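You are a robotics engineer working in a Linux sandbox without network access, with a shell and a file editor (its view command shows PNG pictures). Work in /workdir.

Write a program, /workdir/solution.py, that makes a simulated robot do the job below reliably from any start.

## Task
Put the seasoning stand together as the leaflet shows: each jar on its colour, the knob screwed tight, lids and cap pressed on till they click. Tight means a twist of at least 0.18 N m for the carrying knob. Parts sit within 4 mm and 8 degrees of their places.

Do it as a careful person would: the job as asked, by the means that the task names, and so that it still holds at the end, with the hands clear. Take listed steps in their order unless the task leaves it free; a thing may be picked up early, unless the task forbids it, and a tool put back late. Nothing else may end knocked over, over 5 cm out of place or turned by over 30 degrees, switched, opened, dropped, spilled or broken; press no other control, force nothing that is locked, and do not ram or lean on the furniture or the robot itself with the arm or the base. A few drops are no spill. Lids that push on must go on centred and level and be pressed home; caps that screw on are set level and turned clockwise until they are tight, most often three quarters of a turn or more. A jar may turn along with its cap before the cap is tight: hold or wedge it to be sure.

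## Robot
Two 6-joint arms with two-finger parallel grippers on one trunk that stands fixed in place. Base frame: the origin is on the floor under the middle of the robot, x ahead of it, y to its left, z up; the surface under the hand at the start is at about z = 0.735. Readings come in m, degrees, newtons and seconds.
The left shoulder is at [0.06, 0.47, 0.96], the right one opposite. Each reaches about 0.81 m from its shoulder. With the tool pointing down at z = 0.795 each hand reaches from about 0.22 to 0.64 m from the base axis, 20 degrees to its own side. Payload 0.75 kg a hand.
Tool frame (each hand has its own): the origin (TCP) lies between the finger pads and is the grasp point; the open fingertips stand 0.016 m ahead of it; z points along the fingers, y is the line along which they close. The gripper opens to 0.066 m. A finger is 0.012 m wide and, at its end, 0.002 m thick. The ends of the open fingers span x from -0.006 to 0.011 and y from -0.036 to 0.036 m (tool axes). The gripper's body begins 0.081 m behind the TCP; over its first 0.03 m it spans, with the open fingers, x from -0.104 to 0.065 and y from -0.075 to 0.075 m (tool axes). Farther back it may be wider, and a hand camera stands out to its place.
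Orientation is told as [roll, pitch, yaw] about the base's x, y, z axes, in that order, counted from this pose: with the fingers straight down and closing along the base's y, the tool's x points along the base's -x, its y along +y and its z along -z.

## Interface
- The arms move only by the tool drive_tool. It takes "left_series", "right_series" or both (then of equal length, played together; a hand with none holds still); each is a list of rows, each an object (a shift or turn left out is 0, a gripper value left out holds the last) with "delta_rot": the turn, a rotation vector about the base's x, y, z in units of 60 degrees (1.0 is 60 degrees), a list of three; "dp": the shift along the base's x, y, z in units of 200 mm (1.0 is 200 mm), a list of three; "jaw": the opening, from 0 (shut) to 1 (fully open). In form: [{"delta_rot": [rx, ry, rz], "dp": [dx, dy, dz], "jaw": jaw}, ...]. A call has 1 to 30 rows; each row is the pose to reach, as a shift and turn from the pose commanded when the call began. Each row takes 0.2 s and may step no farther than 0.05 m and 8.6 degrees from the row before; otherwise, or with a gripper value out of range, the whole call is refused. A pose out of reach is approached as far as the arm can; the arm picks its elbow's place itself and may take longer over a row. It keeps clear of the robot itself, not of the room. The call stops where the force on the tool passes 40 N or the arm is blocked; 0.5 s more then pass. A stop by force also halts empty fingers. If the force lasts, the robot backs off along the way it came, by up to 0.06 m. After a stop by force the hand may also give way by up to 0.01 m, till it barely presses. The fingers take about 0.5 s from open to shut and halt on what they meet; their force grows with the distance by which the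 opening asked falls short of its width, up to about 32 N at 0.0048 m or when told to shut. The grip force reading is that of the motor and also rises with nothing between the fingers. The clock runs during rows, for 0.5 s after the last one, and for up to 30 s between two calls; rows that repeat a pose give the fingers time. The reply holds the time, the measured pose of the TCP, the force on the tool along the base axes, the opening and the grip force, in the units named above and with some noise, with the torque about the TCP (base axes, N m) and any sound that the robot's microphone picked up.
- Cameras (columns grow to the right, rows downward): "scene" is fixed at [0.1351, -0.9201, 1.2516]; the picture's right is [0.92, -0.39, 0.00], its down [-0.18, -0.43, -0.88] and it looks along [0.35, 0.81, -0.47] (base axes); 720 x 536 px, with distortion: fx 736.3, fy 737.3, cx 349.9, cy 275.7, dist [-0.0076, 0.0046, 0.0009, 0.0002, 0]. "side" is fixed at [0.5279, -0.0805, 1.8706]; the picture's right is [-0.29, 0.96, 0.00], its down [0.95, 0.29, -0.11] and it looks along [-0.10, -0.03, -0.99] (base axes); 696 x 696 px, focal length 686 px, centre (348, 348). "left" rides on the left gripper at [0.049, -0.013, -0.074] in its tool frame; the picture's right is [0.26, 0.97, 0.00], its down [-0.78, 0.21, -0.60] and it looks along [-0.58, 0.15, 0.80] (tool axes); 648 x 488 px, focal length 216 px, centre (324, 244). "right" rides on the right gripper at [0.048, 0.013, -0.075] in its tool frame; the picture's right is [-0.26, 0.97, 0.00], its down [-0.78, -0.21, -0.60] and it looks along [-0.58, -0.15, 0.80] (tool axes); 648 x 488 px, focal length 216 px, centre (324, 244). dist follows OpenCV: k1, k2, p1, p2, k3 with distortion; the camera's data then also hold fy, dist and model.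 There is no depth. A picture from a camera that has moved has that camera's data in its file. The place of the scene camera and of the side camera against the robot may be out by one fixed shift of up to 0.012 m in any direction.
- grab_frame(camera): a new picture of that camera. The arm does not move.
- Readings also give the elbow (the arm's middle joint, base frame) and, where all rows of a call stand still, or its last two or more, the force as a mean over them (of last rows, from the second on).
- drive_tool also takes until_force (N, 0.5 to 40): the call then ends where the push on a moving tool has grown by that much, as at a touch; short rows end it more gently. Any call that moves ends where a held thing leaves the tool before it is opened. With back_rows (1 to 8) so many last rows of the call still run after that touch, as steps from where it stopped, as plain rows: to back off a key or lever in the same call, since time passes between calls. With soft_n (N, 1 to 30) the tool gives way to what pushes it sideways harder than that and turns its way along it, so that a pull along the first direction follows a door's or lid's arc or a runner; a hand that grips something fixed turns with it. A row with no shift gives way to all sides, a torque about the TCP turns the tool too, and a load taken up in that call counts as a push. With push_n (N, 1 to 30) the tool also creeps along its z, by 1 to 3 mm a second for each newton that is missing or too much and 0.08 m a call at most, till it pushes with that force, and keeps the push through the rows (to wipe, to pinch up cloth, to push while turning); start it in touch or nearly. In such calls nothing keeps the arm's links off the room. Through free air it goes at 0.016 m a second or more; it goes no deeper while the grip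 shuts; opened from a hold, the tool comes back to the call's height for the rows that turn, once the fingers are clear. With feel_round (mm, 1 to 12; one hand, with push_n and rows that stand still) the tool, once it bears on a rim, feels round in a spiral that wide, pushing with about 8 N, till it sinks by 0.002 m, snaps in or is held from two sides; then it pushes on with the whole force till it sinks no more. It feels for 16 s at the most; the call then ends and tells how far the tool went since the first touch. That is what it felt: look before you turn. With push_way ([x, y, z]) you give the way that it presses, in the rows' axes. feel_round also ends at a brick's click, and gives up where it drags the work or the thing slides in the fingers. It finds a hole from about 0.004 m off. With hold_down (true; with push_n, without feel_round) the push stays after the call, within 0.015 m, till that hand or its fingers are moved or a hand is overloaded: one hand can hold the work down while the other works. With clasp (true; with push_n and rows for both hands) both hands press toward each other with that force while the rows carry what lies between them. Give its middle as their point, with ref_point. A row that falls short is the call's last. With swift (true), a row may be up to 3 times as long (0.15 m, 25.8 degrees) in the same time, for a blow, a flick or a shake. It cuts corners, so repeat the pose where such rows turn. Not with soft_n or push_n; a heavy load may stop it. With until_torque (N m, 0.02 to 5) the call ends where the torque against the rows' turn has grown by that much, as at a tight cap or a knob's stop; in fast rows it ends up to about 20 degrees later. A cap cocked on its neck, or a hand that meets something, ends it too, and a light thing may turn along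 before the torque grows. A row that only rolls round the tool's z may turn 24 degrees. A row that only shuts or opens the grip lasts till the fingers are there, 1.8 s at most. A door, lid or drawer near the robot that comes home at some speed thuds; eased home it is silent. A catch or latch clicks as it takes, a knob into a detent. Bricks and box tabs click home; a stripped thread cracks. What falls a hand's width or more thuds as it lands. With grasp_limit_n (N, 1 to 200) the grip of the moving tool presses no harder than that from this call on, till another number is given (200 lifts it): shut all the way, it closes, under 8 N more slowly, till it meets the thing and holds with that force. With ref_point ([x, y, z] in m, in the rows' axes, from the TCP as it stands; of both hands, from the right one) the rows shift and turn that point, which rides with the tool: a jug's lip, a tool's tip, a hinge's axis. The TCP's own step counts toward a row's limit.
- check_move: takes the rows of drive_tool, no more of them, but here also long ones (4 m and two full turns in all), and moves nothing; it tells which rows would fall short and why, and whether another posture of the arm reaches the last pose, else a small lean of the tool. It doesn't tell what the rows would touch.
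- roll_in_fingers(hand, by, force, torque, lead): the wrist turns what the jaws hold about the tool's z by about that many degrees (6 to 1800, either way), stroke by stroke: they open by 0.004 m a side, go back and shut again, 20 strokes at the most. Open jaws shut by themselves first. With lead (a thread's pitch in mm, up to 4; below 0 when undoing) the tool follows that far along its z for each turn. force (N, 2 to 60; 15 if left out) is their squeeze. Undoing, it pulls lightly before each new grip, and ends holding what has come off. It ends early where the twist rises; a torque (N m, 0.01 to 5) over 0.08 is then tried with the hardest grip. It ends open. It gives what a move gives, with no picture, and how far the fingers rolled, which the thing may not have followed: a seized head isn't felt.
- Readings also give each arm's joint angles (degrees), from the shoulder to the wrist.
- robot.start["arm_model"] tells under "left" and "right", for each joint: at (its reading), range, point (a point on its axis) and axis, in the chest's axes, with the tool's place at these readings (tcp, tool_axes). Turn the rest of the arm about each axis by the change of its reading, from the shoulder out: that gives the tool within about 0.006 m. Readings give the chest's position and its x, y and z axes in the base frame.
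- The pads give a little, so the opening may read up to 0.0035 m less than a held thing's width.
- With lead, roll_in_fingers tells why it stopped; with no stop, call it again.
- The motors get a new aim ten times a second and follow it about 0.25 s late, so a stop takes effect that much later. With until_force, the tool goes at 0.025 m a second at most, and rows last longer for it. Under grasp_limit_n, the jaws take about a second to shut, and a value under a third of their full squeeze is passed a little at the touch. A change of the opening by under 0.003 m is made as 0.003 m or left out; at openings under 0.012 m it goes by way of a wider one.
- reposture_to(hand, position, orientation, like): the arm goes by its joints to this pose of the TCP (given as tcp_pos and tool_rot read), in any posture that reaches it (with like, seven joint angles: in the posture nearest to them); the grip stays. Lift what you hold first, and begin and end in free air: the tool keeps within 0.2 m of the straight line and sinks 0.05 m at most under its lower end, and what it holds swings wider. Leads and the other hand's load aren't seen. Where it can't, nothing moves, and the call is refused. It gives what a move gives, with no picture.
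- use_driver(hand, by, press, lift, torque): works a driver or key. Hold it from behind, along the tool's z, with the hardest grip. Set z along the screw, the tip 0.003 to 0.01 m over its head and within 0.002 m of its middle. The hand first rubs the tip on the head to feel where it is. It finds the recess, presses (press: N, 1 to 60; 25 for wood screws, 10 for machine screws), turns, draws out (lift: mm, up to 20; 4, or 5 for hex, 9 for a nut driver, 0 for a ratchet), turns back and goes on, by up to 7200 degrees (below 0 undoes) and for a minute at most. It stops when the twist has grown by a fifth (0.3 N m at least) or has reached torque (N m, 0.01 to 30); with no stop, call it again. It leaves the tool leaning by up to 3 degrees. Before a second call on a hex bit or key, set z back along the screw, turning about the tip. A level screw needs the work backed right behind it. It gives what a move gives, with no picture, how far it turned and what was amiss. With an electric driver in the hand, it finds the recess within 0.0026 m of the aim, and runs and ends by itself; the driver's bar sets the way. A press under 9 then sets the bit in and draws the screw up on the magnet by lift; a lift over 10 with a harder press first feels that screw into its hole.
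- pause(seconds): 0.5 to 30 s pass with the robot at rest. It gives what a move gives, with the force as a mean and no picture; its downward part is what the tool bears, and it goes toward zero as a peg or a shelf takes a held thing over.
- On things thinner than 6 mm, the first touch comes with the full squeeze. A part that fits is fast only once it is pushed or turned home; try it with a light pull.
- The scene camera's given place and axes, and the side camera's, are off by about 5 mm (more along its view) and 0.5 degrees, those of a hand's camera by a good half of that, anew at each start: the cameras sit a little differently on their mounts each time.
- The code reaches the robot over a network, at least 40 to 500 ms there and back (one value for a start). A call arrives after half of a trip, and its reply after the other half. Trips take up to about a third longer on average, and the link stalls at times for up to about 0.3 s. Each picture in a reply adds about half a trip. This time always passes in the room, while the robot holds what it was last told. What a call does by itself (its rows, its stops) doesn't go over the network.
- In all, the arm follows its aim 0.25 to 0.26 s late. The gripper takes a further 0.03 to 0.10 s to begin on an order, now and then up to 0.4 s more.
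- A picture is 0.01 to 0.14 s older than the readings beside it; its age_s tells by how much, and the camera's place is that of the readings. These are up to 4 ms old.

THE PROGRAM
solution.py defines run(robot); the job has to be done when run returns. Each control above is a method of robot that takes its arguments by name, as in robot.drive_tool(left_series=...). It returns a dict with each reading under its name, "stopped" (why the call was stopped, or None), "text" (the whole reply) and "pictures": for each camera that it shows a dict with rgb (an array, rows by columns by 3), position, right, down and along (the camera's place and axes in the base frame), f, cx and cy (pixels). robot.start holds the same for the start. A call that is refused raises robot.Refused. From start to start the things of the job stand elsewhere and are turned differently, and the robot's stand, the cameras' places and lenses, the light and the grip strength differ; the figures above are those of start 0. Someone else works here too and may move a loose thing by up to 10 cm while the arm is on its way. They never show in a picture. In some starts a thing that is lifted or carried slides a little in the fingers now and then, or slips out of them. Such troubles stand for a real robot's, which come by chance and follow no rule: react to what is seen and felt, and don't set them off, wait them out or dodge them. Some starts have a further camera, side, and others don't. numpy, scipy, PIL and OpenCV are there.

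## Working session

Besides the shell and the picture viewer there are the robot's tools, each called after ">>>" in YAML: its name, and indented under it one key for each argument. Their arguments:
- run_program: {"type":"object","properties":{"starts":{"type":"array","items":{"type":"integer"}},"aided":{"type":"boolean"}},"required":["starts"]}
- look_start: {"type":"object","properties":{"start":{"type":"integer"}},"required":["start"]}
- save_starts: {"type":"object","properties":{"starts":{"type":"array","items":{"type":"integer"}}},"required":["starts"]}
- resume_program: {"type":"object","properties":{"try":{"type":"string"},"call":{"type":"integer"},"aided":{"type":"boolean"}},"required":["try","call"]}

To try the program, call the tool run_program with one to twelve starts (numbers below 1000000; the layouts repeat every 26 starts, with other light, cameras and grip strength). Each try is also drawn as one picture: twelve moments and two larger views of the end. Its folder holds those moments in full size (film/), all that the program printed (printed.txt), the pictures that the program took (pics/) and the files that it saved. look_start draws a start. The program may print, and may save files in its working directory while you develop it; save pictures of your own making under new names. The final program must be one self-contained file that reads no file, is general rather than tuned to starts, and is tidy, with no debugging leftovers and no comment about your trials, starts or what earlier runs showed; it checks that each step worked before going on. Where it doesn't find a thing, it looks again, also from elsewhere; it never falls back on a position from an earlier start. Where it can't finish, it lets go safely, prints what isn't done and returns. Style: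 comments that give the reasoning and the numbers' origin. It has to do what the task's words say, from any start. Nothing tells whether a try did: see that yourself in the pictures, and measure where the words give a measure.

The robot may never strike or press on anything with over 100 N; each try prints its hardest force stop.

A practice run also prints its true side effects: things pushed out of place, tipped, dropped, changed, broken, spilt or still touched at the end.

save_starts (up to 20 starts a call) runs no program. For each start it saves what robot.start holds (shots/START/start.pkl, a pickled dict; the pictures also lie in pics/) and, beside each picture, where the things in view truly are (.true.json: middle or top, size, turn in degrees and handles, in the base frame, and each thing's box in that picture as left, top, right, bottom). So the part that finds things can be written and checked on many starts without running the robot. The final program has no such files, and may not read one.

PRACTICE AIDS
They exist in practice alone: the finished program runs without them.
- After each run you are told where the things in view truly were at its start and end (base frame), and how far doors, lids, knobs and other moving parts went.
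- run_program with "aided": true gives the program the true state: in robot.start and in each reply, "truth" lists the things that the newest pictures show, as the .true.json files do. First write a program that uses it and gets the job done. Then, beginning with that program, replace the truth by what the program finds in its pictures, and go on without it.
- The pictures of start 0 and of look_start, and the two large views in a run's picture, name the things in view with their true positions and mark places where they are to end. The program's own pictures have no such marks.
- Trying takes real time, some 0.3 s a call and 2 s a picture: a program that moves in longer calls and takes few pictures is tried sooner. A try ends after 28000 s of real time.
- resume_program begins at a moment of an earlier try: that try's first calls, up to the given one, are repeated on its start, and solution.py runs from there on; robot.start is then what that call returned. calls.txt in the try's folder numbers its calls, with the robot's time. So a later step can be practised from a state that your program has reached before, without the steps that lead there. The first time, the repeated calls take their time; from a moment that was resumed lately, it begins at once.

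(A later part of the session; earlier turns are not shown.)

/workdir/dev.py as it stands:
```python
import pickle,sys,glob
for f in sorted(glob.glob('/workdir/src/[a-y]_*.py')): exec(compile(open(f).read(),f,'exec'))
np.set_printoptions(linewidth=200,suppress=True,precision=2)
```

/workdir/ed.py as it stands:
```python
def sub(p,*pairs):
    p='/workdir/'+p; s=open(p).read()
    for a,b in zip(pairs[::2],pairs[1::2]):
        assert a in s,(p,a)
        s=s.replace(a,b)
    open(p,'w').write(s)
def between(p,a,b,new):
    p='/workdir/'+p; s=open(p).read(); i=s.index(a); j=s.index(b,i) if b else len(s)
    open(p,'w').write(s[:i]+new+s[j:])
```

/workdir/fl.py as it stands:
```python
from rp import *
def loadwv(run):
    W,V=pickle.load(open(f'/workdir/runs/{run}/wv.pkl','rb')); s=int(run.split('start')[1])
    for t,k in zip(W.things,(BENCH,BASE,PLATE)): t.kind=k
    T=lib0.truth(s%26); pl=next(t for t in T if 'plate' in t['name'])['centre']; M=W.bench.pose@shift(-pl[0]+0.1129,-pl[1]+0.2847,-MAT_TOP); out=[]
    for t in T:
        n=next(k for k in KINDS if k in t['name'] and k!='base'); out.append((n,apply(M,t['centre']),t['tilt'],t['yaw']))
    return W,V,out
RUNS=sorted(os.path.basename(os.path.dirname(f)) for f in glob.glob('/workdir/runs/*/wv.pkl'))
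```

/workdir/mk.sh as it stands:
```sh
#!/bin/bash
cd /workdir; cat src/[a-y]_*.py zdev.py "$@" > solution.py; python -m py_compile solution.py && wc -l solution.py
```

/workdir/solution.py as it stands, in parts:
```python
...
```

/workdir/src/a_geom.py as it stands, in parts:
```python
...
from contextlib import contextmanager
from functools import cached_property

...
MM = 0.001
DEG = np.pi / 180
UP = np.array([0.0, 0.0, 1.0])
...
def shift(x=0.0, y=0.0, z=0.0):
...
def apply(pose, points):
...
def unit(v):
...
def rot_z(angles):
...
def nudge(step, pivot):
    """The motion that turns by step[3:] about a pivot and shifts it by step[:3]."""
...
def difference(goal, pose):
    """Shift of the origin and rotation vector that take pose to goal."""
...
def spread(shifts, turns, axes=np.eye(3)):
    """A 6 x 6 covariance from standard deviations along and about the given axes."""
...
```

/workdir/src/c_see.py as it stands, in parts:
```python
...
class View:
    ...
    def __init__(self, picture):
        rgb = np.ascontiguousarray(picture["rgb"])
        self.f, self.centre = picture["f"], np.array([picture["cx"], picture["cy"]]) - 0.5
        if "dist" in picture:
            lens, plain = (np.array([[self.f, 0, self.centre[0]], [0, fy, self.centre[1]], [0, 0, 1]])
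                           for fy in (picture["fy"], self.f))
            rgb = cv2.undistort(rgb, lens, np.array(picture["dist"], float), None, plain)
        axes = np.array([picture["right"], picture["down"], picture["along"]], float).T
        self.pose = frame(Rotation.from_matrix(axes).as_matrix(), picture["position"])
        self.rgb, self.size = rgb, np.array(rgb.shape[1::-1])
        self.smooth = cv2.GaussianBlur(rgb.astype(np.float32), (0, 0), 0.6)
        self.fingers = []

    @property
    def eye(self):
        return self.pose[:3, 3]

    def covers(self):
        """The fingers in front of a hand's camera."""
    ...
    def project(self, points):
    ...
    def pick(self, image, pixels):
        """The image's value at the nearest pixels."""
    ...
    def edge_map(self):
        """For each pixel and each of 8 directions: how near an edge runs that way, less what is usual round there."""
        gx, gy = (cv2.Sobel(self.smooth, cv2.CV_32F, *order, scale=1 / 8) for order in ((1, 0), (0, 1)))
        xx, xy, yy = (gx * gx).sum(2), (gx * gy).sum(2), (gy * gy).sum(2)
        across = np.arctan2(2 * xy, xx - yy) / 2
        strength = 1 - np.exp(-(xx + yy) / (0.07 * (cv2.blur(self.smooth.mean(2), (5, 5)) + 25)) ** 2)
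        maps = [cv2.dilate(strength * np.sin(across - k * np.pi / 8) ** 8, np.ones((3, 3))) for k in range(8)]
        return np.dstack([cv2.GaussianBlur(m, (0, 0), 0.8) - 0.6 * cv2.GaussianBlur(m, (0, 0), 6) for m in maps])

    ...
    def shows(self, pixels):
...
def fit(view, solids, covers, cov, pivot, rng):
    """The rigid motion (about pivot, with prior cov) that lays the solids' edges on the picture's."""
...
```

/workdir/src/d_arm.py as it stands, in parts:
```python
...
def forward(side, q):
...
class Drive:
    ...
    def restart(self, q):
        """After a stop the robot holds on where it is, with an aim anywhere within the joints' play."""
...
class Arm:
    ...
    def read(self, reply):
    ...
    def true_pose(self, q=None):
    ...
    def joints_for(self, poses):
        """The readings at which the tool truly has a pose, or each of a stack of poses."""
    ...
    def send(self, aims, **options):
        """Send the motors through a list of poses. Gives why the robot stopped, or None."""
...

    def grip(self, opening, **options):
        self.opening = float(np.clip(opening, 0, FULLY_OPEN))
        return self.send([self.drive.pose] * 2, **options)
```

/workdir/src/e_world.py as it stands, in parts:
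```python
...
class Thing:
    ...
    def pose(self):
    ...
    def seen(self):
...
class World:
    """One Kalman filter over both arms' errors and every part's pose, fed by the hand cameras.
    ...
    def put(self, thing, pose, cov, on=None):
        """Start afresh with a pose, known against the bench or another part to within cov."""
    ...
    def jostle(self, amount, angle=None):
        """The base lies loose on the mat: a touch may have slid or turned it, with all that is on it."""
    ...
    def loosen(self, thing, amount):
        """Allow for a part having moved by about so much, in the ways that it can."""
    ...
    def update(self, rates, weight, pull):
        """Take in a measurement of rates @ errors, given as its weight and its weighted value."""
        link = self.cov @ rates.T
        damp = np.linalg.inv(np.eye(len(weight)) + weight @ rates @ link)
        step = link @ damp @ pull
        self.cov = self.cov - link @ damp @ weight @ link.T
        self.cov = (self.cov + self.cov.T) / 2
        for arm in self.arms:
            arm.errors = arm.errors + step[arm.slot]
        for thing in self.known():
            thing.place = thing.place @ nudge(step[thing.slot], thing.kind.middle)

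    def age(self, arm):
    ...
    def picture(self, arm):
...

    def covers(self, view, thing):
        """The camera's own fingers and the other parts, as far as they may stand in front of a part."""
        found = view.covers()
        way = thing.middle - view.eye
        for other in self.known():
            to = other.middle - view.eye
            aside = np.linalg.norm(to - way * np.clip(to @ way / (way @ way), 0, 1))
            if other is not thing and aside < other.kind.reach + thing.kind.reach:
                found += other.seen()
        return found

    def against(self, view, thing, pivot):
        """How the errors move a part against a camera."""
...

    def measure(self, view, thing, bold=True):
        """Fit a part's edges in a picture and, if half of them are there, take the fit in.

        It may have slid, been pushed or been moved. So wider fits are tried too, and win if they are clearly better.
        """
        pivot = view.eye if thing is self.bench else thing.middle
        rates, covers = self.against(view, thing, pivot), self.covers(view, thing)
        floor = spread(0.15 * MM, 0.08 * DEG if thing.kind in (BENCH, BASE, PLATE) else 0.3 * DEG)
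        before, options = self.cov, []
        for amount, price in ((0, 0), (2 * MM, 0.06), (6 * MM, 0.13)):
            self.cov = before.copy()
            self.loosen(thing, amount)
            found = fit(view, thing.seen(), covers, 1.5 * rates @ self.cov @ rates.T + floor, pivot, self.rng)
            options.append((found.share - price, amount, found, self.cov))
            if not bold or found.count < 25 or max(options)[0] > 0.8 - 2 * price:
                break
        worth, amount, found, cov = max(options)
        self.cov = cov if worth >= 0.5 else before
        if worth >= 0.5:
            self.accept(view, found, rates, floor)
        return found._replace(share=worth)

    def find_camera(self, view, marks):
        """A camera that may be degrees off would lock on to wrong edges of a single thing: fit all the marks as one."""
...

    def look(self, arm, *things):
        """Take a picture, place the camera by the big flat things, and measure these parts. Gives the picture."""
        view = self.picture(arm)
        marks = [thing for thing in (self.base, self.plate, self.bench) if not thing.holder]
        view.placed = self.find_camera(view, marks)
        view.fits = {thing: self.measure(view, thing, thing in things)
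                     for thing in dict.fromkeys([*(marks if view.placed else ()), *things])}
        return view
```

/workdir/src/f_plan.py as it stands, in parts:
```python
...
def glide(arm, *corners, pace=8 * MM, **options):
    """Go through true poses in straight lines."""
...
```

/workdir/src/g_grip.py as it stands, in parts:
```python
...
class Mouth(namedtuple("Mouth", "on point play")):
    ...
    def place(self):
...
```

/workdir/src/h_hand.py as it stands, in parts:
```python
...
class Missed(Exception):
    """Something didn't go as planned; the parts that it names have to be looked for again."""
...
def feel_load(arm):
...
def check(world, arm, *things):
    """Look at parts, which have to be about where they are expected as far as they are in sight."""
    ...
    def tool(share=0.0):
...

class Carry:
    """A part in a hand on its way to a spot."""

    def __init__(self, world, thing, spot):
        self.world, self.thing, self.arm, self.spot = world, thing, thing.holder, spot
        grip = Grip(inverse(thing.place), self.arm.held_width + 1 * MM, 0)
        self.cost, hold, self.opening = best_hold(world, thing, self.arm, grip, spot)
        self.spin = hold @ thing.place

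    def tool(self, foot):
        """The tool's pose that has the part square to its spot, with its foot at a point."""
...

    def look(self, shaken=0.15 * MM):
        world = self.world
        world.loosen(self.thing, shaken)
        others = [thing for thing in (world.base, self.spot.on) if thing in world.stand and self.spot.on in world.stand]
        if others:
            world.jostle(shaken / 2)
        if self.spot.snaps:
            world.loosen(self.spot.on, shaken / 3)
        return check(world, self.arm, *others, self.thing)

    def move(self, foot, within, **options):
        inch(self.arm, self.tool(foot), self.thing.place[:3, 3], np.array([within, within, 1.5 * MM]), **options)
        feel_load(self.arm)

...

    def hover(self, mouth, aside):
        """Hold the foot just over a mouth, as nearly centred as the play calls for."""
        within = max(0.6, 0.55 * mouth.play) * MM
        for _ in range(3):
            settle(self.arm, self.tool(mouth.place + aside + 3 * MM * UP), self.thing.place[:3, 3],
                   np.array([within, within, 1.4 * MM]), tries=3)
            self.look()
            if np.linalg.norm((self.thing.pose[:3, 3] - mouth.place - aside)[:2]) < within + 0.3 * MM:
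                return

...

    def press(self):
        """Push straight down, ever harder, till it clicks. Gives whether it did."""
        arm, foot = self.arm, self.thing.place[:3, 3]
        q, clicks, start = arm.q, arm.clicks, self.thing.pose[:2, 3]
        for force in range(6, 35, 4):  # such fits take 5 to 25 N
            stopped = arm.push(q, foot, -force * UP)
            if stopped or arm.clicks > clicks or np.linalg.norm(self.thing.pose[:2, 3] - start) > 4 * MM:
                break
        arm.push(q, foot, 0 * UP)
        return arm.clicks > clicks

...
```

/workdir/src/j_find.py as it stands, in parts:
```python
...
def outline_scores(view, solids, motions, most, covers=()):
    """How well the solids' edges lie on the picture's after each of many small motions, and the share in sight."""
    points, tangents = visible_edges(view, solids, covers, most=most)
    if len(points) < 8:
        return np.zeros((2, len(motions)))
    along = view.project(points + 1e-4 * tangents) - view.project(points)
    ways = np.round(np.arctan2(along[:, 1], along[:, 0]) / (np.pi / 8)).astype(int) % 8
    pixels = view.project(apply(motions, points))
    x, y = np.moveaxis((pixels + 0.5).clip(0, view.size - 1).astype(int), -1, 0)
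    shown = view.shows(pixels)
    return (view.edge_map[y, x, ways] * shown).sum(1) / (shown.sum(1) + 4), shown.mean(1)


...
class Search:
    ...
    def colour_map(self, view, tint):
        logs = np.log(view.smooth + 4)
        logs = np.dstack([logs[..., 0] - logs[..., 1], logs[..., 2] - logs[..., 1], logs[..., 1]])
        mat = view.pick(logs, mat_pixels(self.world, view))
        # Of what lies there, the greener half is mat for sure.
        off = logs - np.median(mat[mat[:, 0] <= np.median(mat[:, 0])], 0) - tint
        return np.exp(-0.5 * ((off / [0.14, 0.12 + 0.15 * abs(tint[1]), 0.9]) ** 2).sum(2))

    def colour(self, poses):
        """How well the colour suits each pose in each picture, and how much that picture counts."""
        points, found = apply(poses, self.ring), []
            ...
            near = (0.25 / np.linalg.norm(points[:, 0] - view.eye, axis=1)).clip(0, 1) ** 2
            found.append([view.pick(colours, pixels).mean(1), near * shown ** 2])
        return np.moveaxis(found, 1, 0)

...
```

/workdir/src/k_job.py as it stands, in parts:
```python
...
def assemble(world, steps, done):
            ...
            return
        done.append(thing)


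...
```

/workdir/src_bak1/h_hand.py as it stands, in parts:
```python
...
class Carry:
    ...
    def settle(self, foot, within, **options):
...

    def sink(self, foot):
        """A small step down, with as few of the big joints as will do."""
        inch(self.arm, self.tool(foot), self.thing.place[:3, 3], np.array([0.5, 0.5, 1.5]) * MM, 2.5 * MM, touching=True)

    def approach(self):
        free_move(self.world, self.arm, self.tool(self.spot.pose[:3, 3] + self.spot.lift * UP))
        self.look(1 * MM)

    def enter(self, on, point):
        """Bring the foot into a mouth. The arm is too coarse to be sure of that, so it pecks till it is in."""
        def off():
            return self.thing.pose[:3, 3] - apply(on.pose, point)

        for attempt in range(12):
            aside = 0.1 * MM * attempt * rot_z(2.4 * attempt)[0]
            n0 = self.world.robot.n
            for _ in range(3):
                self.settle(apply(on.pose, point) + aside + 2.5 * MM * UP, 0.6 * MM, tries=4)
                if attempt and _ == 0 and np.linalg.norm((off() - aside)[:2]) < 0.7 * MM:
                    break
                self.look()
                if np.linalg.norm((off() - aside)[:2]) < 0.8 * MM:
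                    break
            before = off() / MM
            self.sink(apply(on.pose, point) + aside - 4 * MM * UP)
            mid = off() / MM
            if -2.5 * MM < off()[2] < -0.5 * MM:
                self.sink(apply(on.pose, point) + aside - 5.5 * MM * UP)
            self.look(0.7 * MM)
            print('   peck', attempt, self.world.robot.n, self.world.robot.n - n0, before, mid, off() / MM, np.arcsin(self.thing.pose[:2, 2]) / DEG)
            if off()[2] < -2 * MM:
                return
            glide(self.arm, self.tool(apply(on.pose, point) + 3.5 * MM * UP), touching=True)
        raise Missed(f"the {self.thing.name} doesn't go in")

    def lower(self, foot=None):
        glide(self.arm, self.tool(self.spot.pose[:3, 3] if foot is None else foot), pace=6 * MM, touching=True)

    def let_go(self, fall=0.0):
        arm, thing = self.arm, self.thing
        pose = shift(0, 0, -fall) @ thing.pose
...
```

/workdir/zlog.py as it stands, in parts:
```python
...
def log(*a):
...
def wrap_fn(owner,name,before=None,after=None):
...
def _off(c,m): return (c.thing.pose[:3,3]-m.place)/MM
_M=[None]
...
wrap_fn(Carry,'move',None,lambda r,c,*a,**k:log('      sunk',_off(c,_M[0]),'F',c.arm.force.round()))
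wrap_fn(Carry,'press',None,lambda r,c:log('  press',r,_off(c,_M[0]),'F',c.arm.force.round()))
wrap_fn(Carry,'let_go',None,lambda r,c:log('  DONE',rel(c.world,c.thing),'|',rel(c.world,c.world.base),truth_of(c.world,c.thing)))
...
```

```bash
cd /workdir && cp -r src src_bak3 && cat > /tmp/e1.py <<'E'
from ed import *
sub('src/a_geom.py','from functools import cached_property','from functools import cached_property, lru_cache')
sub('src/c_see.py','''        self.smooth = cv2.GaussianBlur(rgb.astype(np.float32), (0, 0), 0.6)
        self.fingers = []
''','''        self.fingers = []

    @property
    @lru_cache(maxsize=1)  # big, and quickly made again
    def smooth(self):
        return cv2.GaussianBlur(self.rgb.astype(np.float32), (0, 0), 0.6)
''','''        """For each pixel and each of 8 directions: how near an edge runs that way, less what is usual round there."""''',
'''        """For each pixel and each of 8 directions: how near an edge runs that way (%), less what is usual round there."""''',
'''        return np.dstack([cv2.GaussianBlur(m, (0, 0), 0.8) - 0.6 * cv2.GaussianBlur(m, (0, 0), 6) for m in maps])''',
'''        return np.dstack([np.int8(np.round(100 * cv2.GaussianBlur(m, (0, 0), 0.8) - 60 * cv2.GaussianBlur(m, (0, 0), 6)))
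                          for m in maps])''')
sub('src/j_find.py','''    return (view.edge_map[y, x, ways] * shown).sum(1) / (shown.sum(1) + 4), shown.mean(1)''',
'''    return (view.edge_map[y, x, ways] * shown).sum(1) / (100 * (shown.sum(1) + 4)), shown.mean(1)''',
'''        return np.exp(-0.5 * ((off / [0.14, 0.12 + 0.15 * abs(tint[1]), 0.9]) ** 2).sum(2))''',
'''        return np.float16(np.exp(-0.5 * ((off / [0.14, 0.12 + 0.15 * abs(tint[1]), 0.9]) ** 2).sum(2)))''',
'''view.pick(colours, pixels).mean(1), near''','''view.pick(colours, pixels).mean(1, dtype=float), near''')
sub('src/e_world.py','''            thing.place = thing.place @ nudge(step[thing.slot], thing.kind.middle)
''','''            motion = nudge(step[thing.slot], thing.kind.middle)
            thing.place, axes = thing.place @ motion, np.kron(np.eye(2), motion[:3, :3])
            self.cov[thing.slot] = axes.T @ self.cov[thing.slot]  # the errors are told along the part's new axes
            self.cov[:, thing.slot] = self.cov[:, thing.slot] @ axes
''','''    def covers(self, view, thing):
        """The camera's own fingers and the other parts, as far as they may stand in front of a part."""''',
'''    def covers(self, view, thing, along=()):
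        """The camera's own fingers and the other parts, as far as they may stand in front of a part."""''',
'''            if other is not thing and aside''','''            if other is not thing and other not in along and aside''',
'''    def measure(self, view, thing, bold=True):
        """Fit a part's edges in a picture and, if half of them are there, take the fit in.
''','''    def measure(self, view, thing, bold=True, along=()):
        """Fit the edges of a part, and of those that go along with it, and take the fit in if half of them are there.
''','''        rates, covers = self.against(view, thing, pivot), self.covers(view, thing)
        floor = spread(0.15 * MM, 0.08 * DEG if thing.kind in (BENCH, BASE, PLATE) else 0.3 * DEG)
''','''        rates, covers = self.against(view, thing, pivot), self.covers(view, thing, along)
        solids = [solid for part in (thing, *along) for solid in part.seen()]
        floor = spread(0.7 * MM if along else 0.15 * MM, 0.3 * DEG if along or thing not in self.things[:3] else 0.08 * DEG)
''','''fit(view, thing.seen(), covers, 1.5''','''fit(view, solids, covers, 1.5''')
between('src/e_world.py','''    def look(self, arm''',None,'''    def look(self, arm, *things):
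        """Take a picture, place the camera by the big flat things, and measure these parts. Gives the picture.

        Once the plate is on, too little shows of the base to tell how far it has slid. So the stand is fitted whole first.
        """
        view = self.picture(arm)
        marks = [thing for thing in (self.base, self.plate, self.bench) if not thing.holder]
        view.placed, view.fits = self.find_camera(view, marks), {}
        if self.plate in self.stand and view.placed:
            along = [part for part in self.stand[1:] if part.kind is not SPOON]
            view.fits[self.base] = self.measure(view, self.base, self.base in things, along)
        for thing in dict.fromkeys([*(marks if view.placed else ()), *things]):
            view.fits.setdefault(thing, self.measure(view, thing, thing in things and thing not in view.fits))
        return view
''')
sub('src/d_arm.py','''    def grip(self, opening''','''    def feel(self, reach):
        """Have the robot push down lightly and circle, so many mm wide, till what it holds sinks into an opening."""
        deeper = forward(self.side, self.joints_for(shift(0, 0, -5 * MM) @ self.true_pose()))
        way = unit(difference(deeper, forward(self.side, self.q))[:3])
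        self.send([self.drive.pose] * 2, push_n=8, feel_round=reach, push_way=way.tolist())
        self.drive.restart(self.q)

    def grip(self, opening''')
between('src/h_hand.py','''    def look(self, shaken''','''    def move(self''','''    def look(self, shaken=0.15 * MM):
        world, on = self.world, self.spot.on
        world.loosen(self.thing, shaken)
        if on not in world.stand:
            return check(world, self.arm, self.thing)
        world.jostle(shaken / 2)
        view = check(world, self.arm, world.base, self.thing)
        if on.kind is POT:  # it has more play in its hole than the cap has on it
            world.measure(view, on, bold=False)
        return view

''')
between('src/h_hand.py','''    def hover(self''','''    def press(self''','''    def sink(self, foot):
        """Go down to a point in short steps, which can't press hard if something is in the way. Gives whether it got near."""
        while (left := self.thing.pose[2, 3] - foot[2]) > 6 * MM:
            step = min(left, 18 * MM)
            glide(self.arm, self.tool(foot + (left - step) * UP), pace=6 * MM, touching=True)
            feel_load(self.arm)
            if self.thing.pose[2, 3] - foot[2] > left - step / 3:
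                return left < 10 * MM
        return True

    def hover(self, mouth, aside):
        """Hold the foot just over a mouth, as nearly centred as the play calls for."""
        within = max(0.6, 0.55 * mouth.play) * MM
        for _ in range(3):
            settle(self.arm, self.tool(mouth.place + aside + 3 * MM * UP), self.thing.place[:3, 3],
                   np.array([within, within, 1.4 * MM]), tries=3)
            self.look()
            if np.linalg.norm((self.thing.pose[:3, 3] - mouth.place - aside)[:2]) < within + 0.3 * MM:
                return

    def enter(self, mouth):
        """Bring the foot into a mouth. The arm is too coarse to be sure of that, so it pecks and feels till it is in.

        The plate is held too far from its hole to bear being pushed; it is only pecked with.
        """
        def depth():
            return mouth.place[2] - self.thing.pose[2, 3]

        first, feels = mouth.place, self.thing.kind is not PLATE
        for attempt in range(5 if feels else 14):
            aside = 0.1 * MM * attempt * rot_z(2.4 * attempt)[0]  # an ever wider spiral
            if np.linalg.norm(mouth.place - first) > 10 * MM or not self.sink(mouth.place + 5 * MM * UP):
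                break
            self.hover(mouth, aside)
            for deep in (4 * MM, 6.5 * MM):
                self.move(mouth.place + aside - deep * UP, 0.5 * MM, pace=2.5 * MM, touching=True)
                if not 0.5 * MM < depth() < 4 * MM:
                    break
            self.look(0.7 * MM)
            if depth() < 3 * MM and feels and attempt >= FEEL_FROM:
                self.arm.feel(4)
                self.look(1.5 * MM)
            if depth() > 3 * MM:
                return
            glide(self.arm, self.tool(mouth.place + 3.5 * MM * UP), touching=True)
        raise Missed(f"the {self.thing.name} doesn't go in")

    def lower(self):
        self.sink(self.spot.pose[:3, 3])
        if self.thing.pose[2, 3] - self.spot.pose[2, 3] > 1 * MM:
            glide(self.arm, self.tool(self.spot.pose[:3, 3]), pace=6 * MM, touching=True)
        feel_load(self.arm)

''')
sub('src/h_hand.py','class Carry:','FEEL_FROM = 0\n\n\nclass Carry:')
sub('src/k_job.py','''        done.append(thing)
''','''        if thing.kind in (JAR, POT):  # it stands flat in its hole, which tells more than its faint outline does
            world.put(thing, goal.seat, spread([0.5 * MM, 0.5 * MM, 0.1 * MM], 0.1 * DEG), goal.on)
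        done.append(thing)
''')
E
python /tmp/e1.py && cat zlog.py | head -5; grep -n "smooth" src/*.py
```

```text
_F=[None]
def log(*a):
    if _F[0] is None: _F[0]=open('log.txt','w')
    print(_R[0].n,*a,file=_F[0],flush=True)
_R=[None]; STAT=[]
src/c_see.py:22:    def smooth(self):
src/c_see.py:56:        gx, gy = (cv2.Sobel(self.smooth, cv2.CV_32F, *order, scale=1 / 8) for order in ((1, 0), (0, 1)))
src/c_see.py:59:        strength = 1 - np.exp(-(xx + yy) / (0.07 * (cv2.blur(self.smooth.mean(2), (5, 5)) + 25)) ** 2)
src/c_see.py:120:        colour = sum(view.sample(view.smooth, grid + k * along[:, None]) for k in (-1.2, 0, 1.2)) / 3
src/j_find.py:67:        logs = np.log(view.smooth + 4)
```

```bash
cd /workdir && export OMP_NUM_THREADS=1 OPENBLAS_NUM_THREADS=1 && cat t5.py; sed -n 30,60p rp.py; free -m
```

```text
from fl import *
import time
ORDER=['pot','cap','pickle','chilli','sugar','lid','lid','lid','lid','knob','peanut','spacer']
for r in sys.argv[1:] or RUNS:
    W,V,T=loadwv(r); t0=time.time(); out=[]
    for n,c,tilt,yaw in T:
        if n=='spoon': W.put(W.add('spoon',SPOON),shift(c[0],c[1],MAT_TOP),spread(MM,DEG))
    for n in ORDER:
        th=W.add(n,KINDS[n]); S=Search(W,V,th); t1=time.time()
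        C=S.candidates(apply(W.bench.pose,grid(-0.2,0.25,-0.52,0.25,4*MM))); F=sorted([S.refine(p) for _,p in C[:6]],key=lambda f:-f[0])
        if not F: out.append(n+' NONE'); continue
        sc,p=F[0]; m=apply(p,th.kind.middle); W.put(th,p,spread(MM,DEG))
        tr=min([t for t in T if t[0]==n],key=lambda t:np.linalg.norm(t[1]-m),default=None)
        far=[c for c in C if np.linalg.norm(apply(c[1],th.kind.middle)-m)>0.03]
        out.append('%s %.2f/%.2f/%.2f'%(n,sc,C[0][0],far[0][0] if far else 0)+(' d%.0f t%.0f'%(np.linalg.norm(tr[1]-m)/MM,np.arccos(p[2,2])/DEG-tr[2]) if tr else ''))
    print(r,'%.0fs'%(time.time()-t0),' | '.join(out),flush=True)
    ims=[overlay(W,v,W.things[3:],1) for v in V]; ims+=[0*ims[0]]*(12-len(ims))
    cv2.imwrite('v/f_%s.png'%r[-2:],np.vstack([np.hstack([m[:300] for m in ims[i:i+3]]) for i in range(0,12,3)]))
        for v,p in V: v.pose=W.bench.pose@p
        raise StopIteration([v for v,_ in V if v.placed])
    dev.look_round=lr
    try: survey(W)
    except StopIteration as e: return W,e.args[0]
if __name__=='__main__':
  for run in sys.argv[1:]:
    t0=time.time(); W,V=replay_survey(run)
    print(run,' '.join('%s%d/%d/%d'%(v.arm.side[0],*[v.fits[t].share*100 for t in W.things[:3]]) for v in V),W.bench.pose[:2,3]/MM,'%.0fs'%(time.time()-t0))
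    for v in V: v.arm=v.fits=None
    W.things=W.things[:3]
    W.robot=W.left.robot=W.right.robot=None
    pickle.dump((W,V),open(f'/workdir/runs/{run}/wv.pkl','wb'))
               total        used        free      shared  buff/cache   available
Mem:            3984         363        3570          13         284        3621
Swap:              0           0           0
```

```bash
cd /workdir && export OMP_NUM_THREADS=1 OPENBLAS_NUM_THREADS=1 && cat > /tmp/e1.py <<'E'
from ed import *
between('src/j_find.py','''    pixels = view.project(apply(motions, points))''','''def find_bench''','''    found = []
    for batch in np.array_split(motions, 1 + len(motions) // 400):
        pixels = view.project(apply(batch, points))
        x, y = np.moveaxis((pixels + 0.5).clip(0, view.size - 1).astype(int), -1, 0)
        shown = view.shows(pixels)
        found.append([(view.edge_map[y, x, ways] * shown).sum(1) / (100 * (shown.sum(1) + 4)), shown.mean(1)])
    return np.hstack(found)


''')
E
python /tmp/e1.py; sed -i 's/^m=plan_move.*/W.things=W.things[:7]+W.things[-12:]; m=plan_move(W,named(W,"knob"),Spot(W.base,shift(0,0,0.06))); mem("plan")/' q11.py; cat > /tmp/p.py <<'E'
import re
s=open('q11.py').read()
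s=s.replace("mem('import')","mem('import')\n_l=dev.World.look\ndef _ll(W,a,*t):\n    v=_l(W,a,*t); mem('  look'); return v\ndev.World.look=_ll")
s=s.replace("['pot','cap','pickle','chilli','sugar','lid','lid','lid','lid','knob','peanut','spacer']","['pot','knob']").replace('W.things[-12:]','W.things[-2:]')
open('q11.py','w').write(s)
E
python /tmp/p.py; python q11.py 018_start35
```

```text
import 82 MB 83
  look 167 MB 143
  look 167 MB 143
  look 167 MB 141
  look 167 MB 141
  look 167 MB 141
  look 167 MB 143
  look 167 MB 145
  look 167 MB 145
  look 167 MB 145
  look 167 MB 149
  look 167 MB 141
  look 169 MB 156
  look 169 MB 149
  look 169 MB 156
survey 14 169 MB 156
pot 0.43 9.8s 218 MB 218
knob 0.48 27.8s 239 MB 238
plan 239 MB 238
```

```bash
cd /workdir && cat > /tmp/e1.py <<'E'
from ed import *
sub('zlog.py',"wrap_fn(Carry,'press'","wrap_fn(Arm,'feel',None,lambda r,a,k:log('      felt',_off(_C[0],_M[0]),'F',a.force.round()))\n_C=[None]\nwrap_fn(Carry,'set_down',lambda c:_C.__setitem__(0,c))\nwrap_fn(Carry,'press'")
E
python /tmp/e1.py; ./mk.sh zlog.py; (nohup sh -c 'while true; do echo $(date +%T) $(free -m | sed -n 2p) $(ps ax -o rss,comm | grep -c python); sleep 20; done' > /tmp/mem.txt 2>&1 &)
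```

```text
2264 solution.py
```

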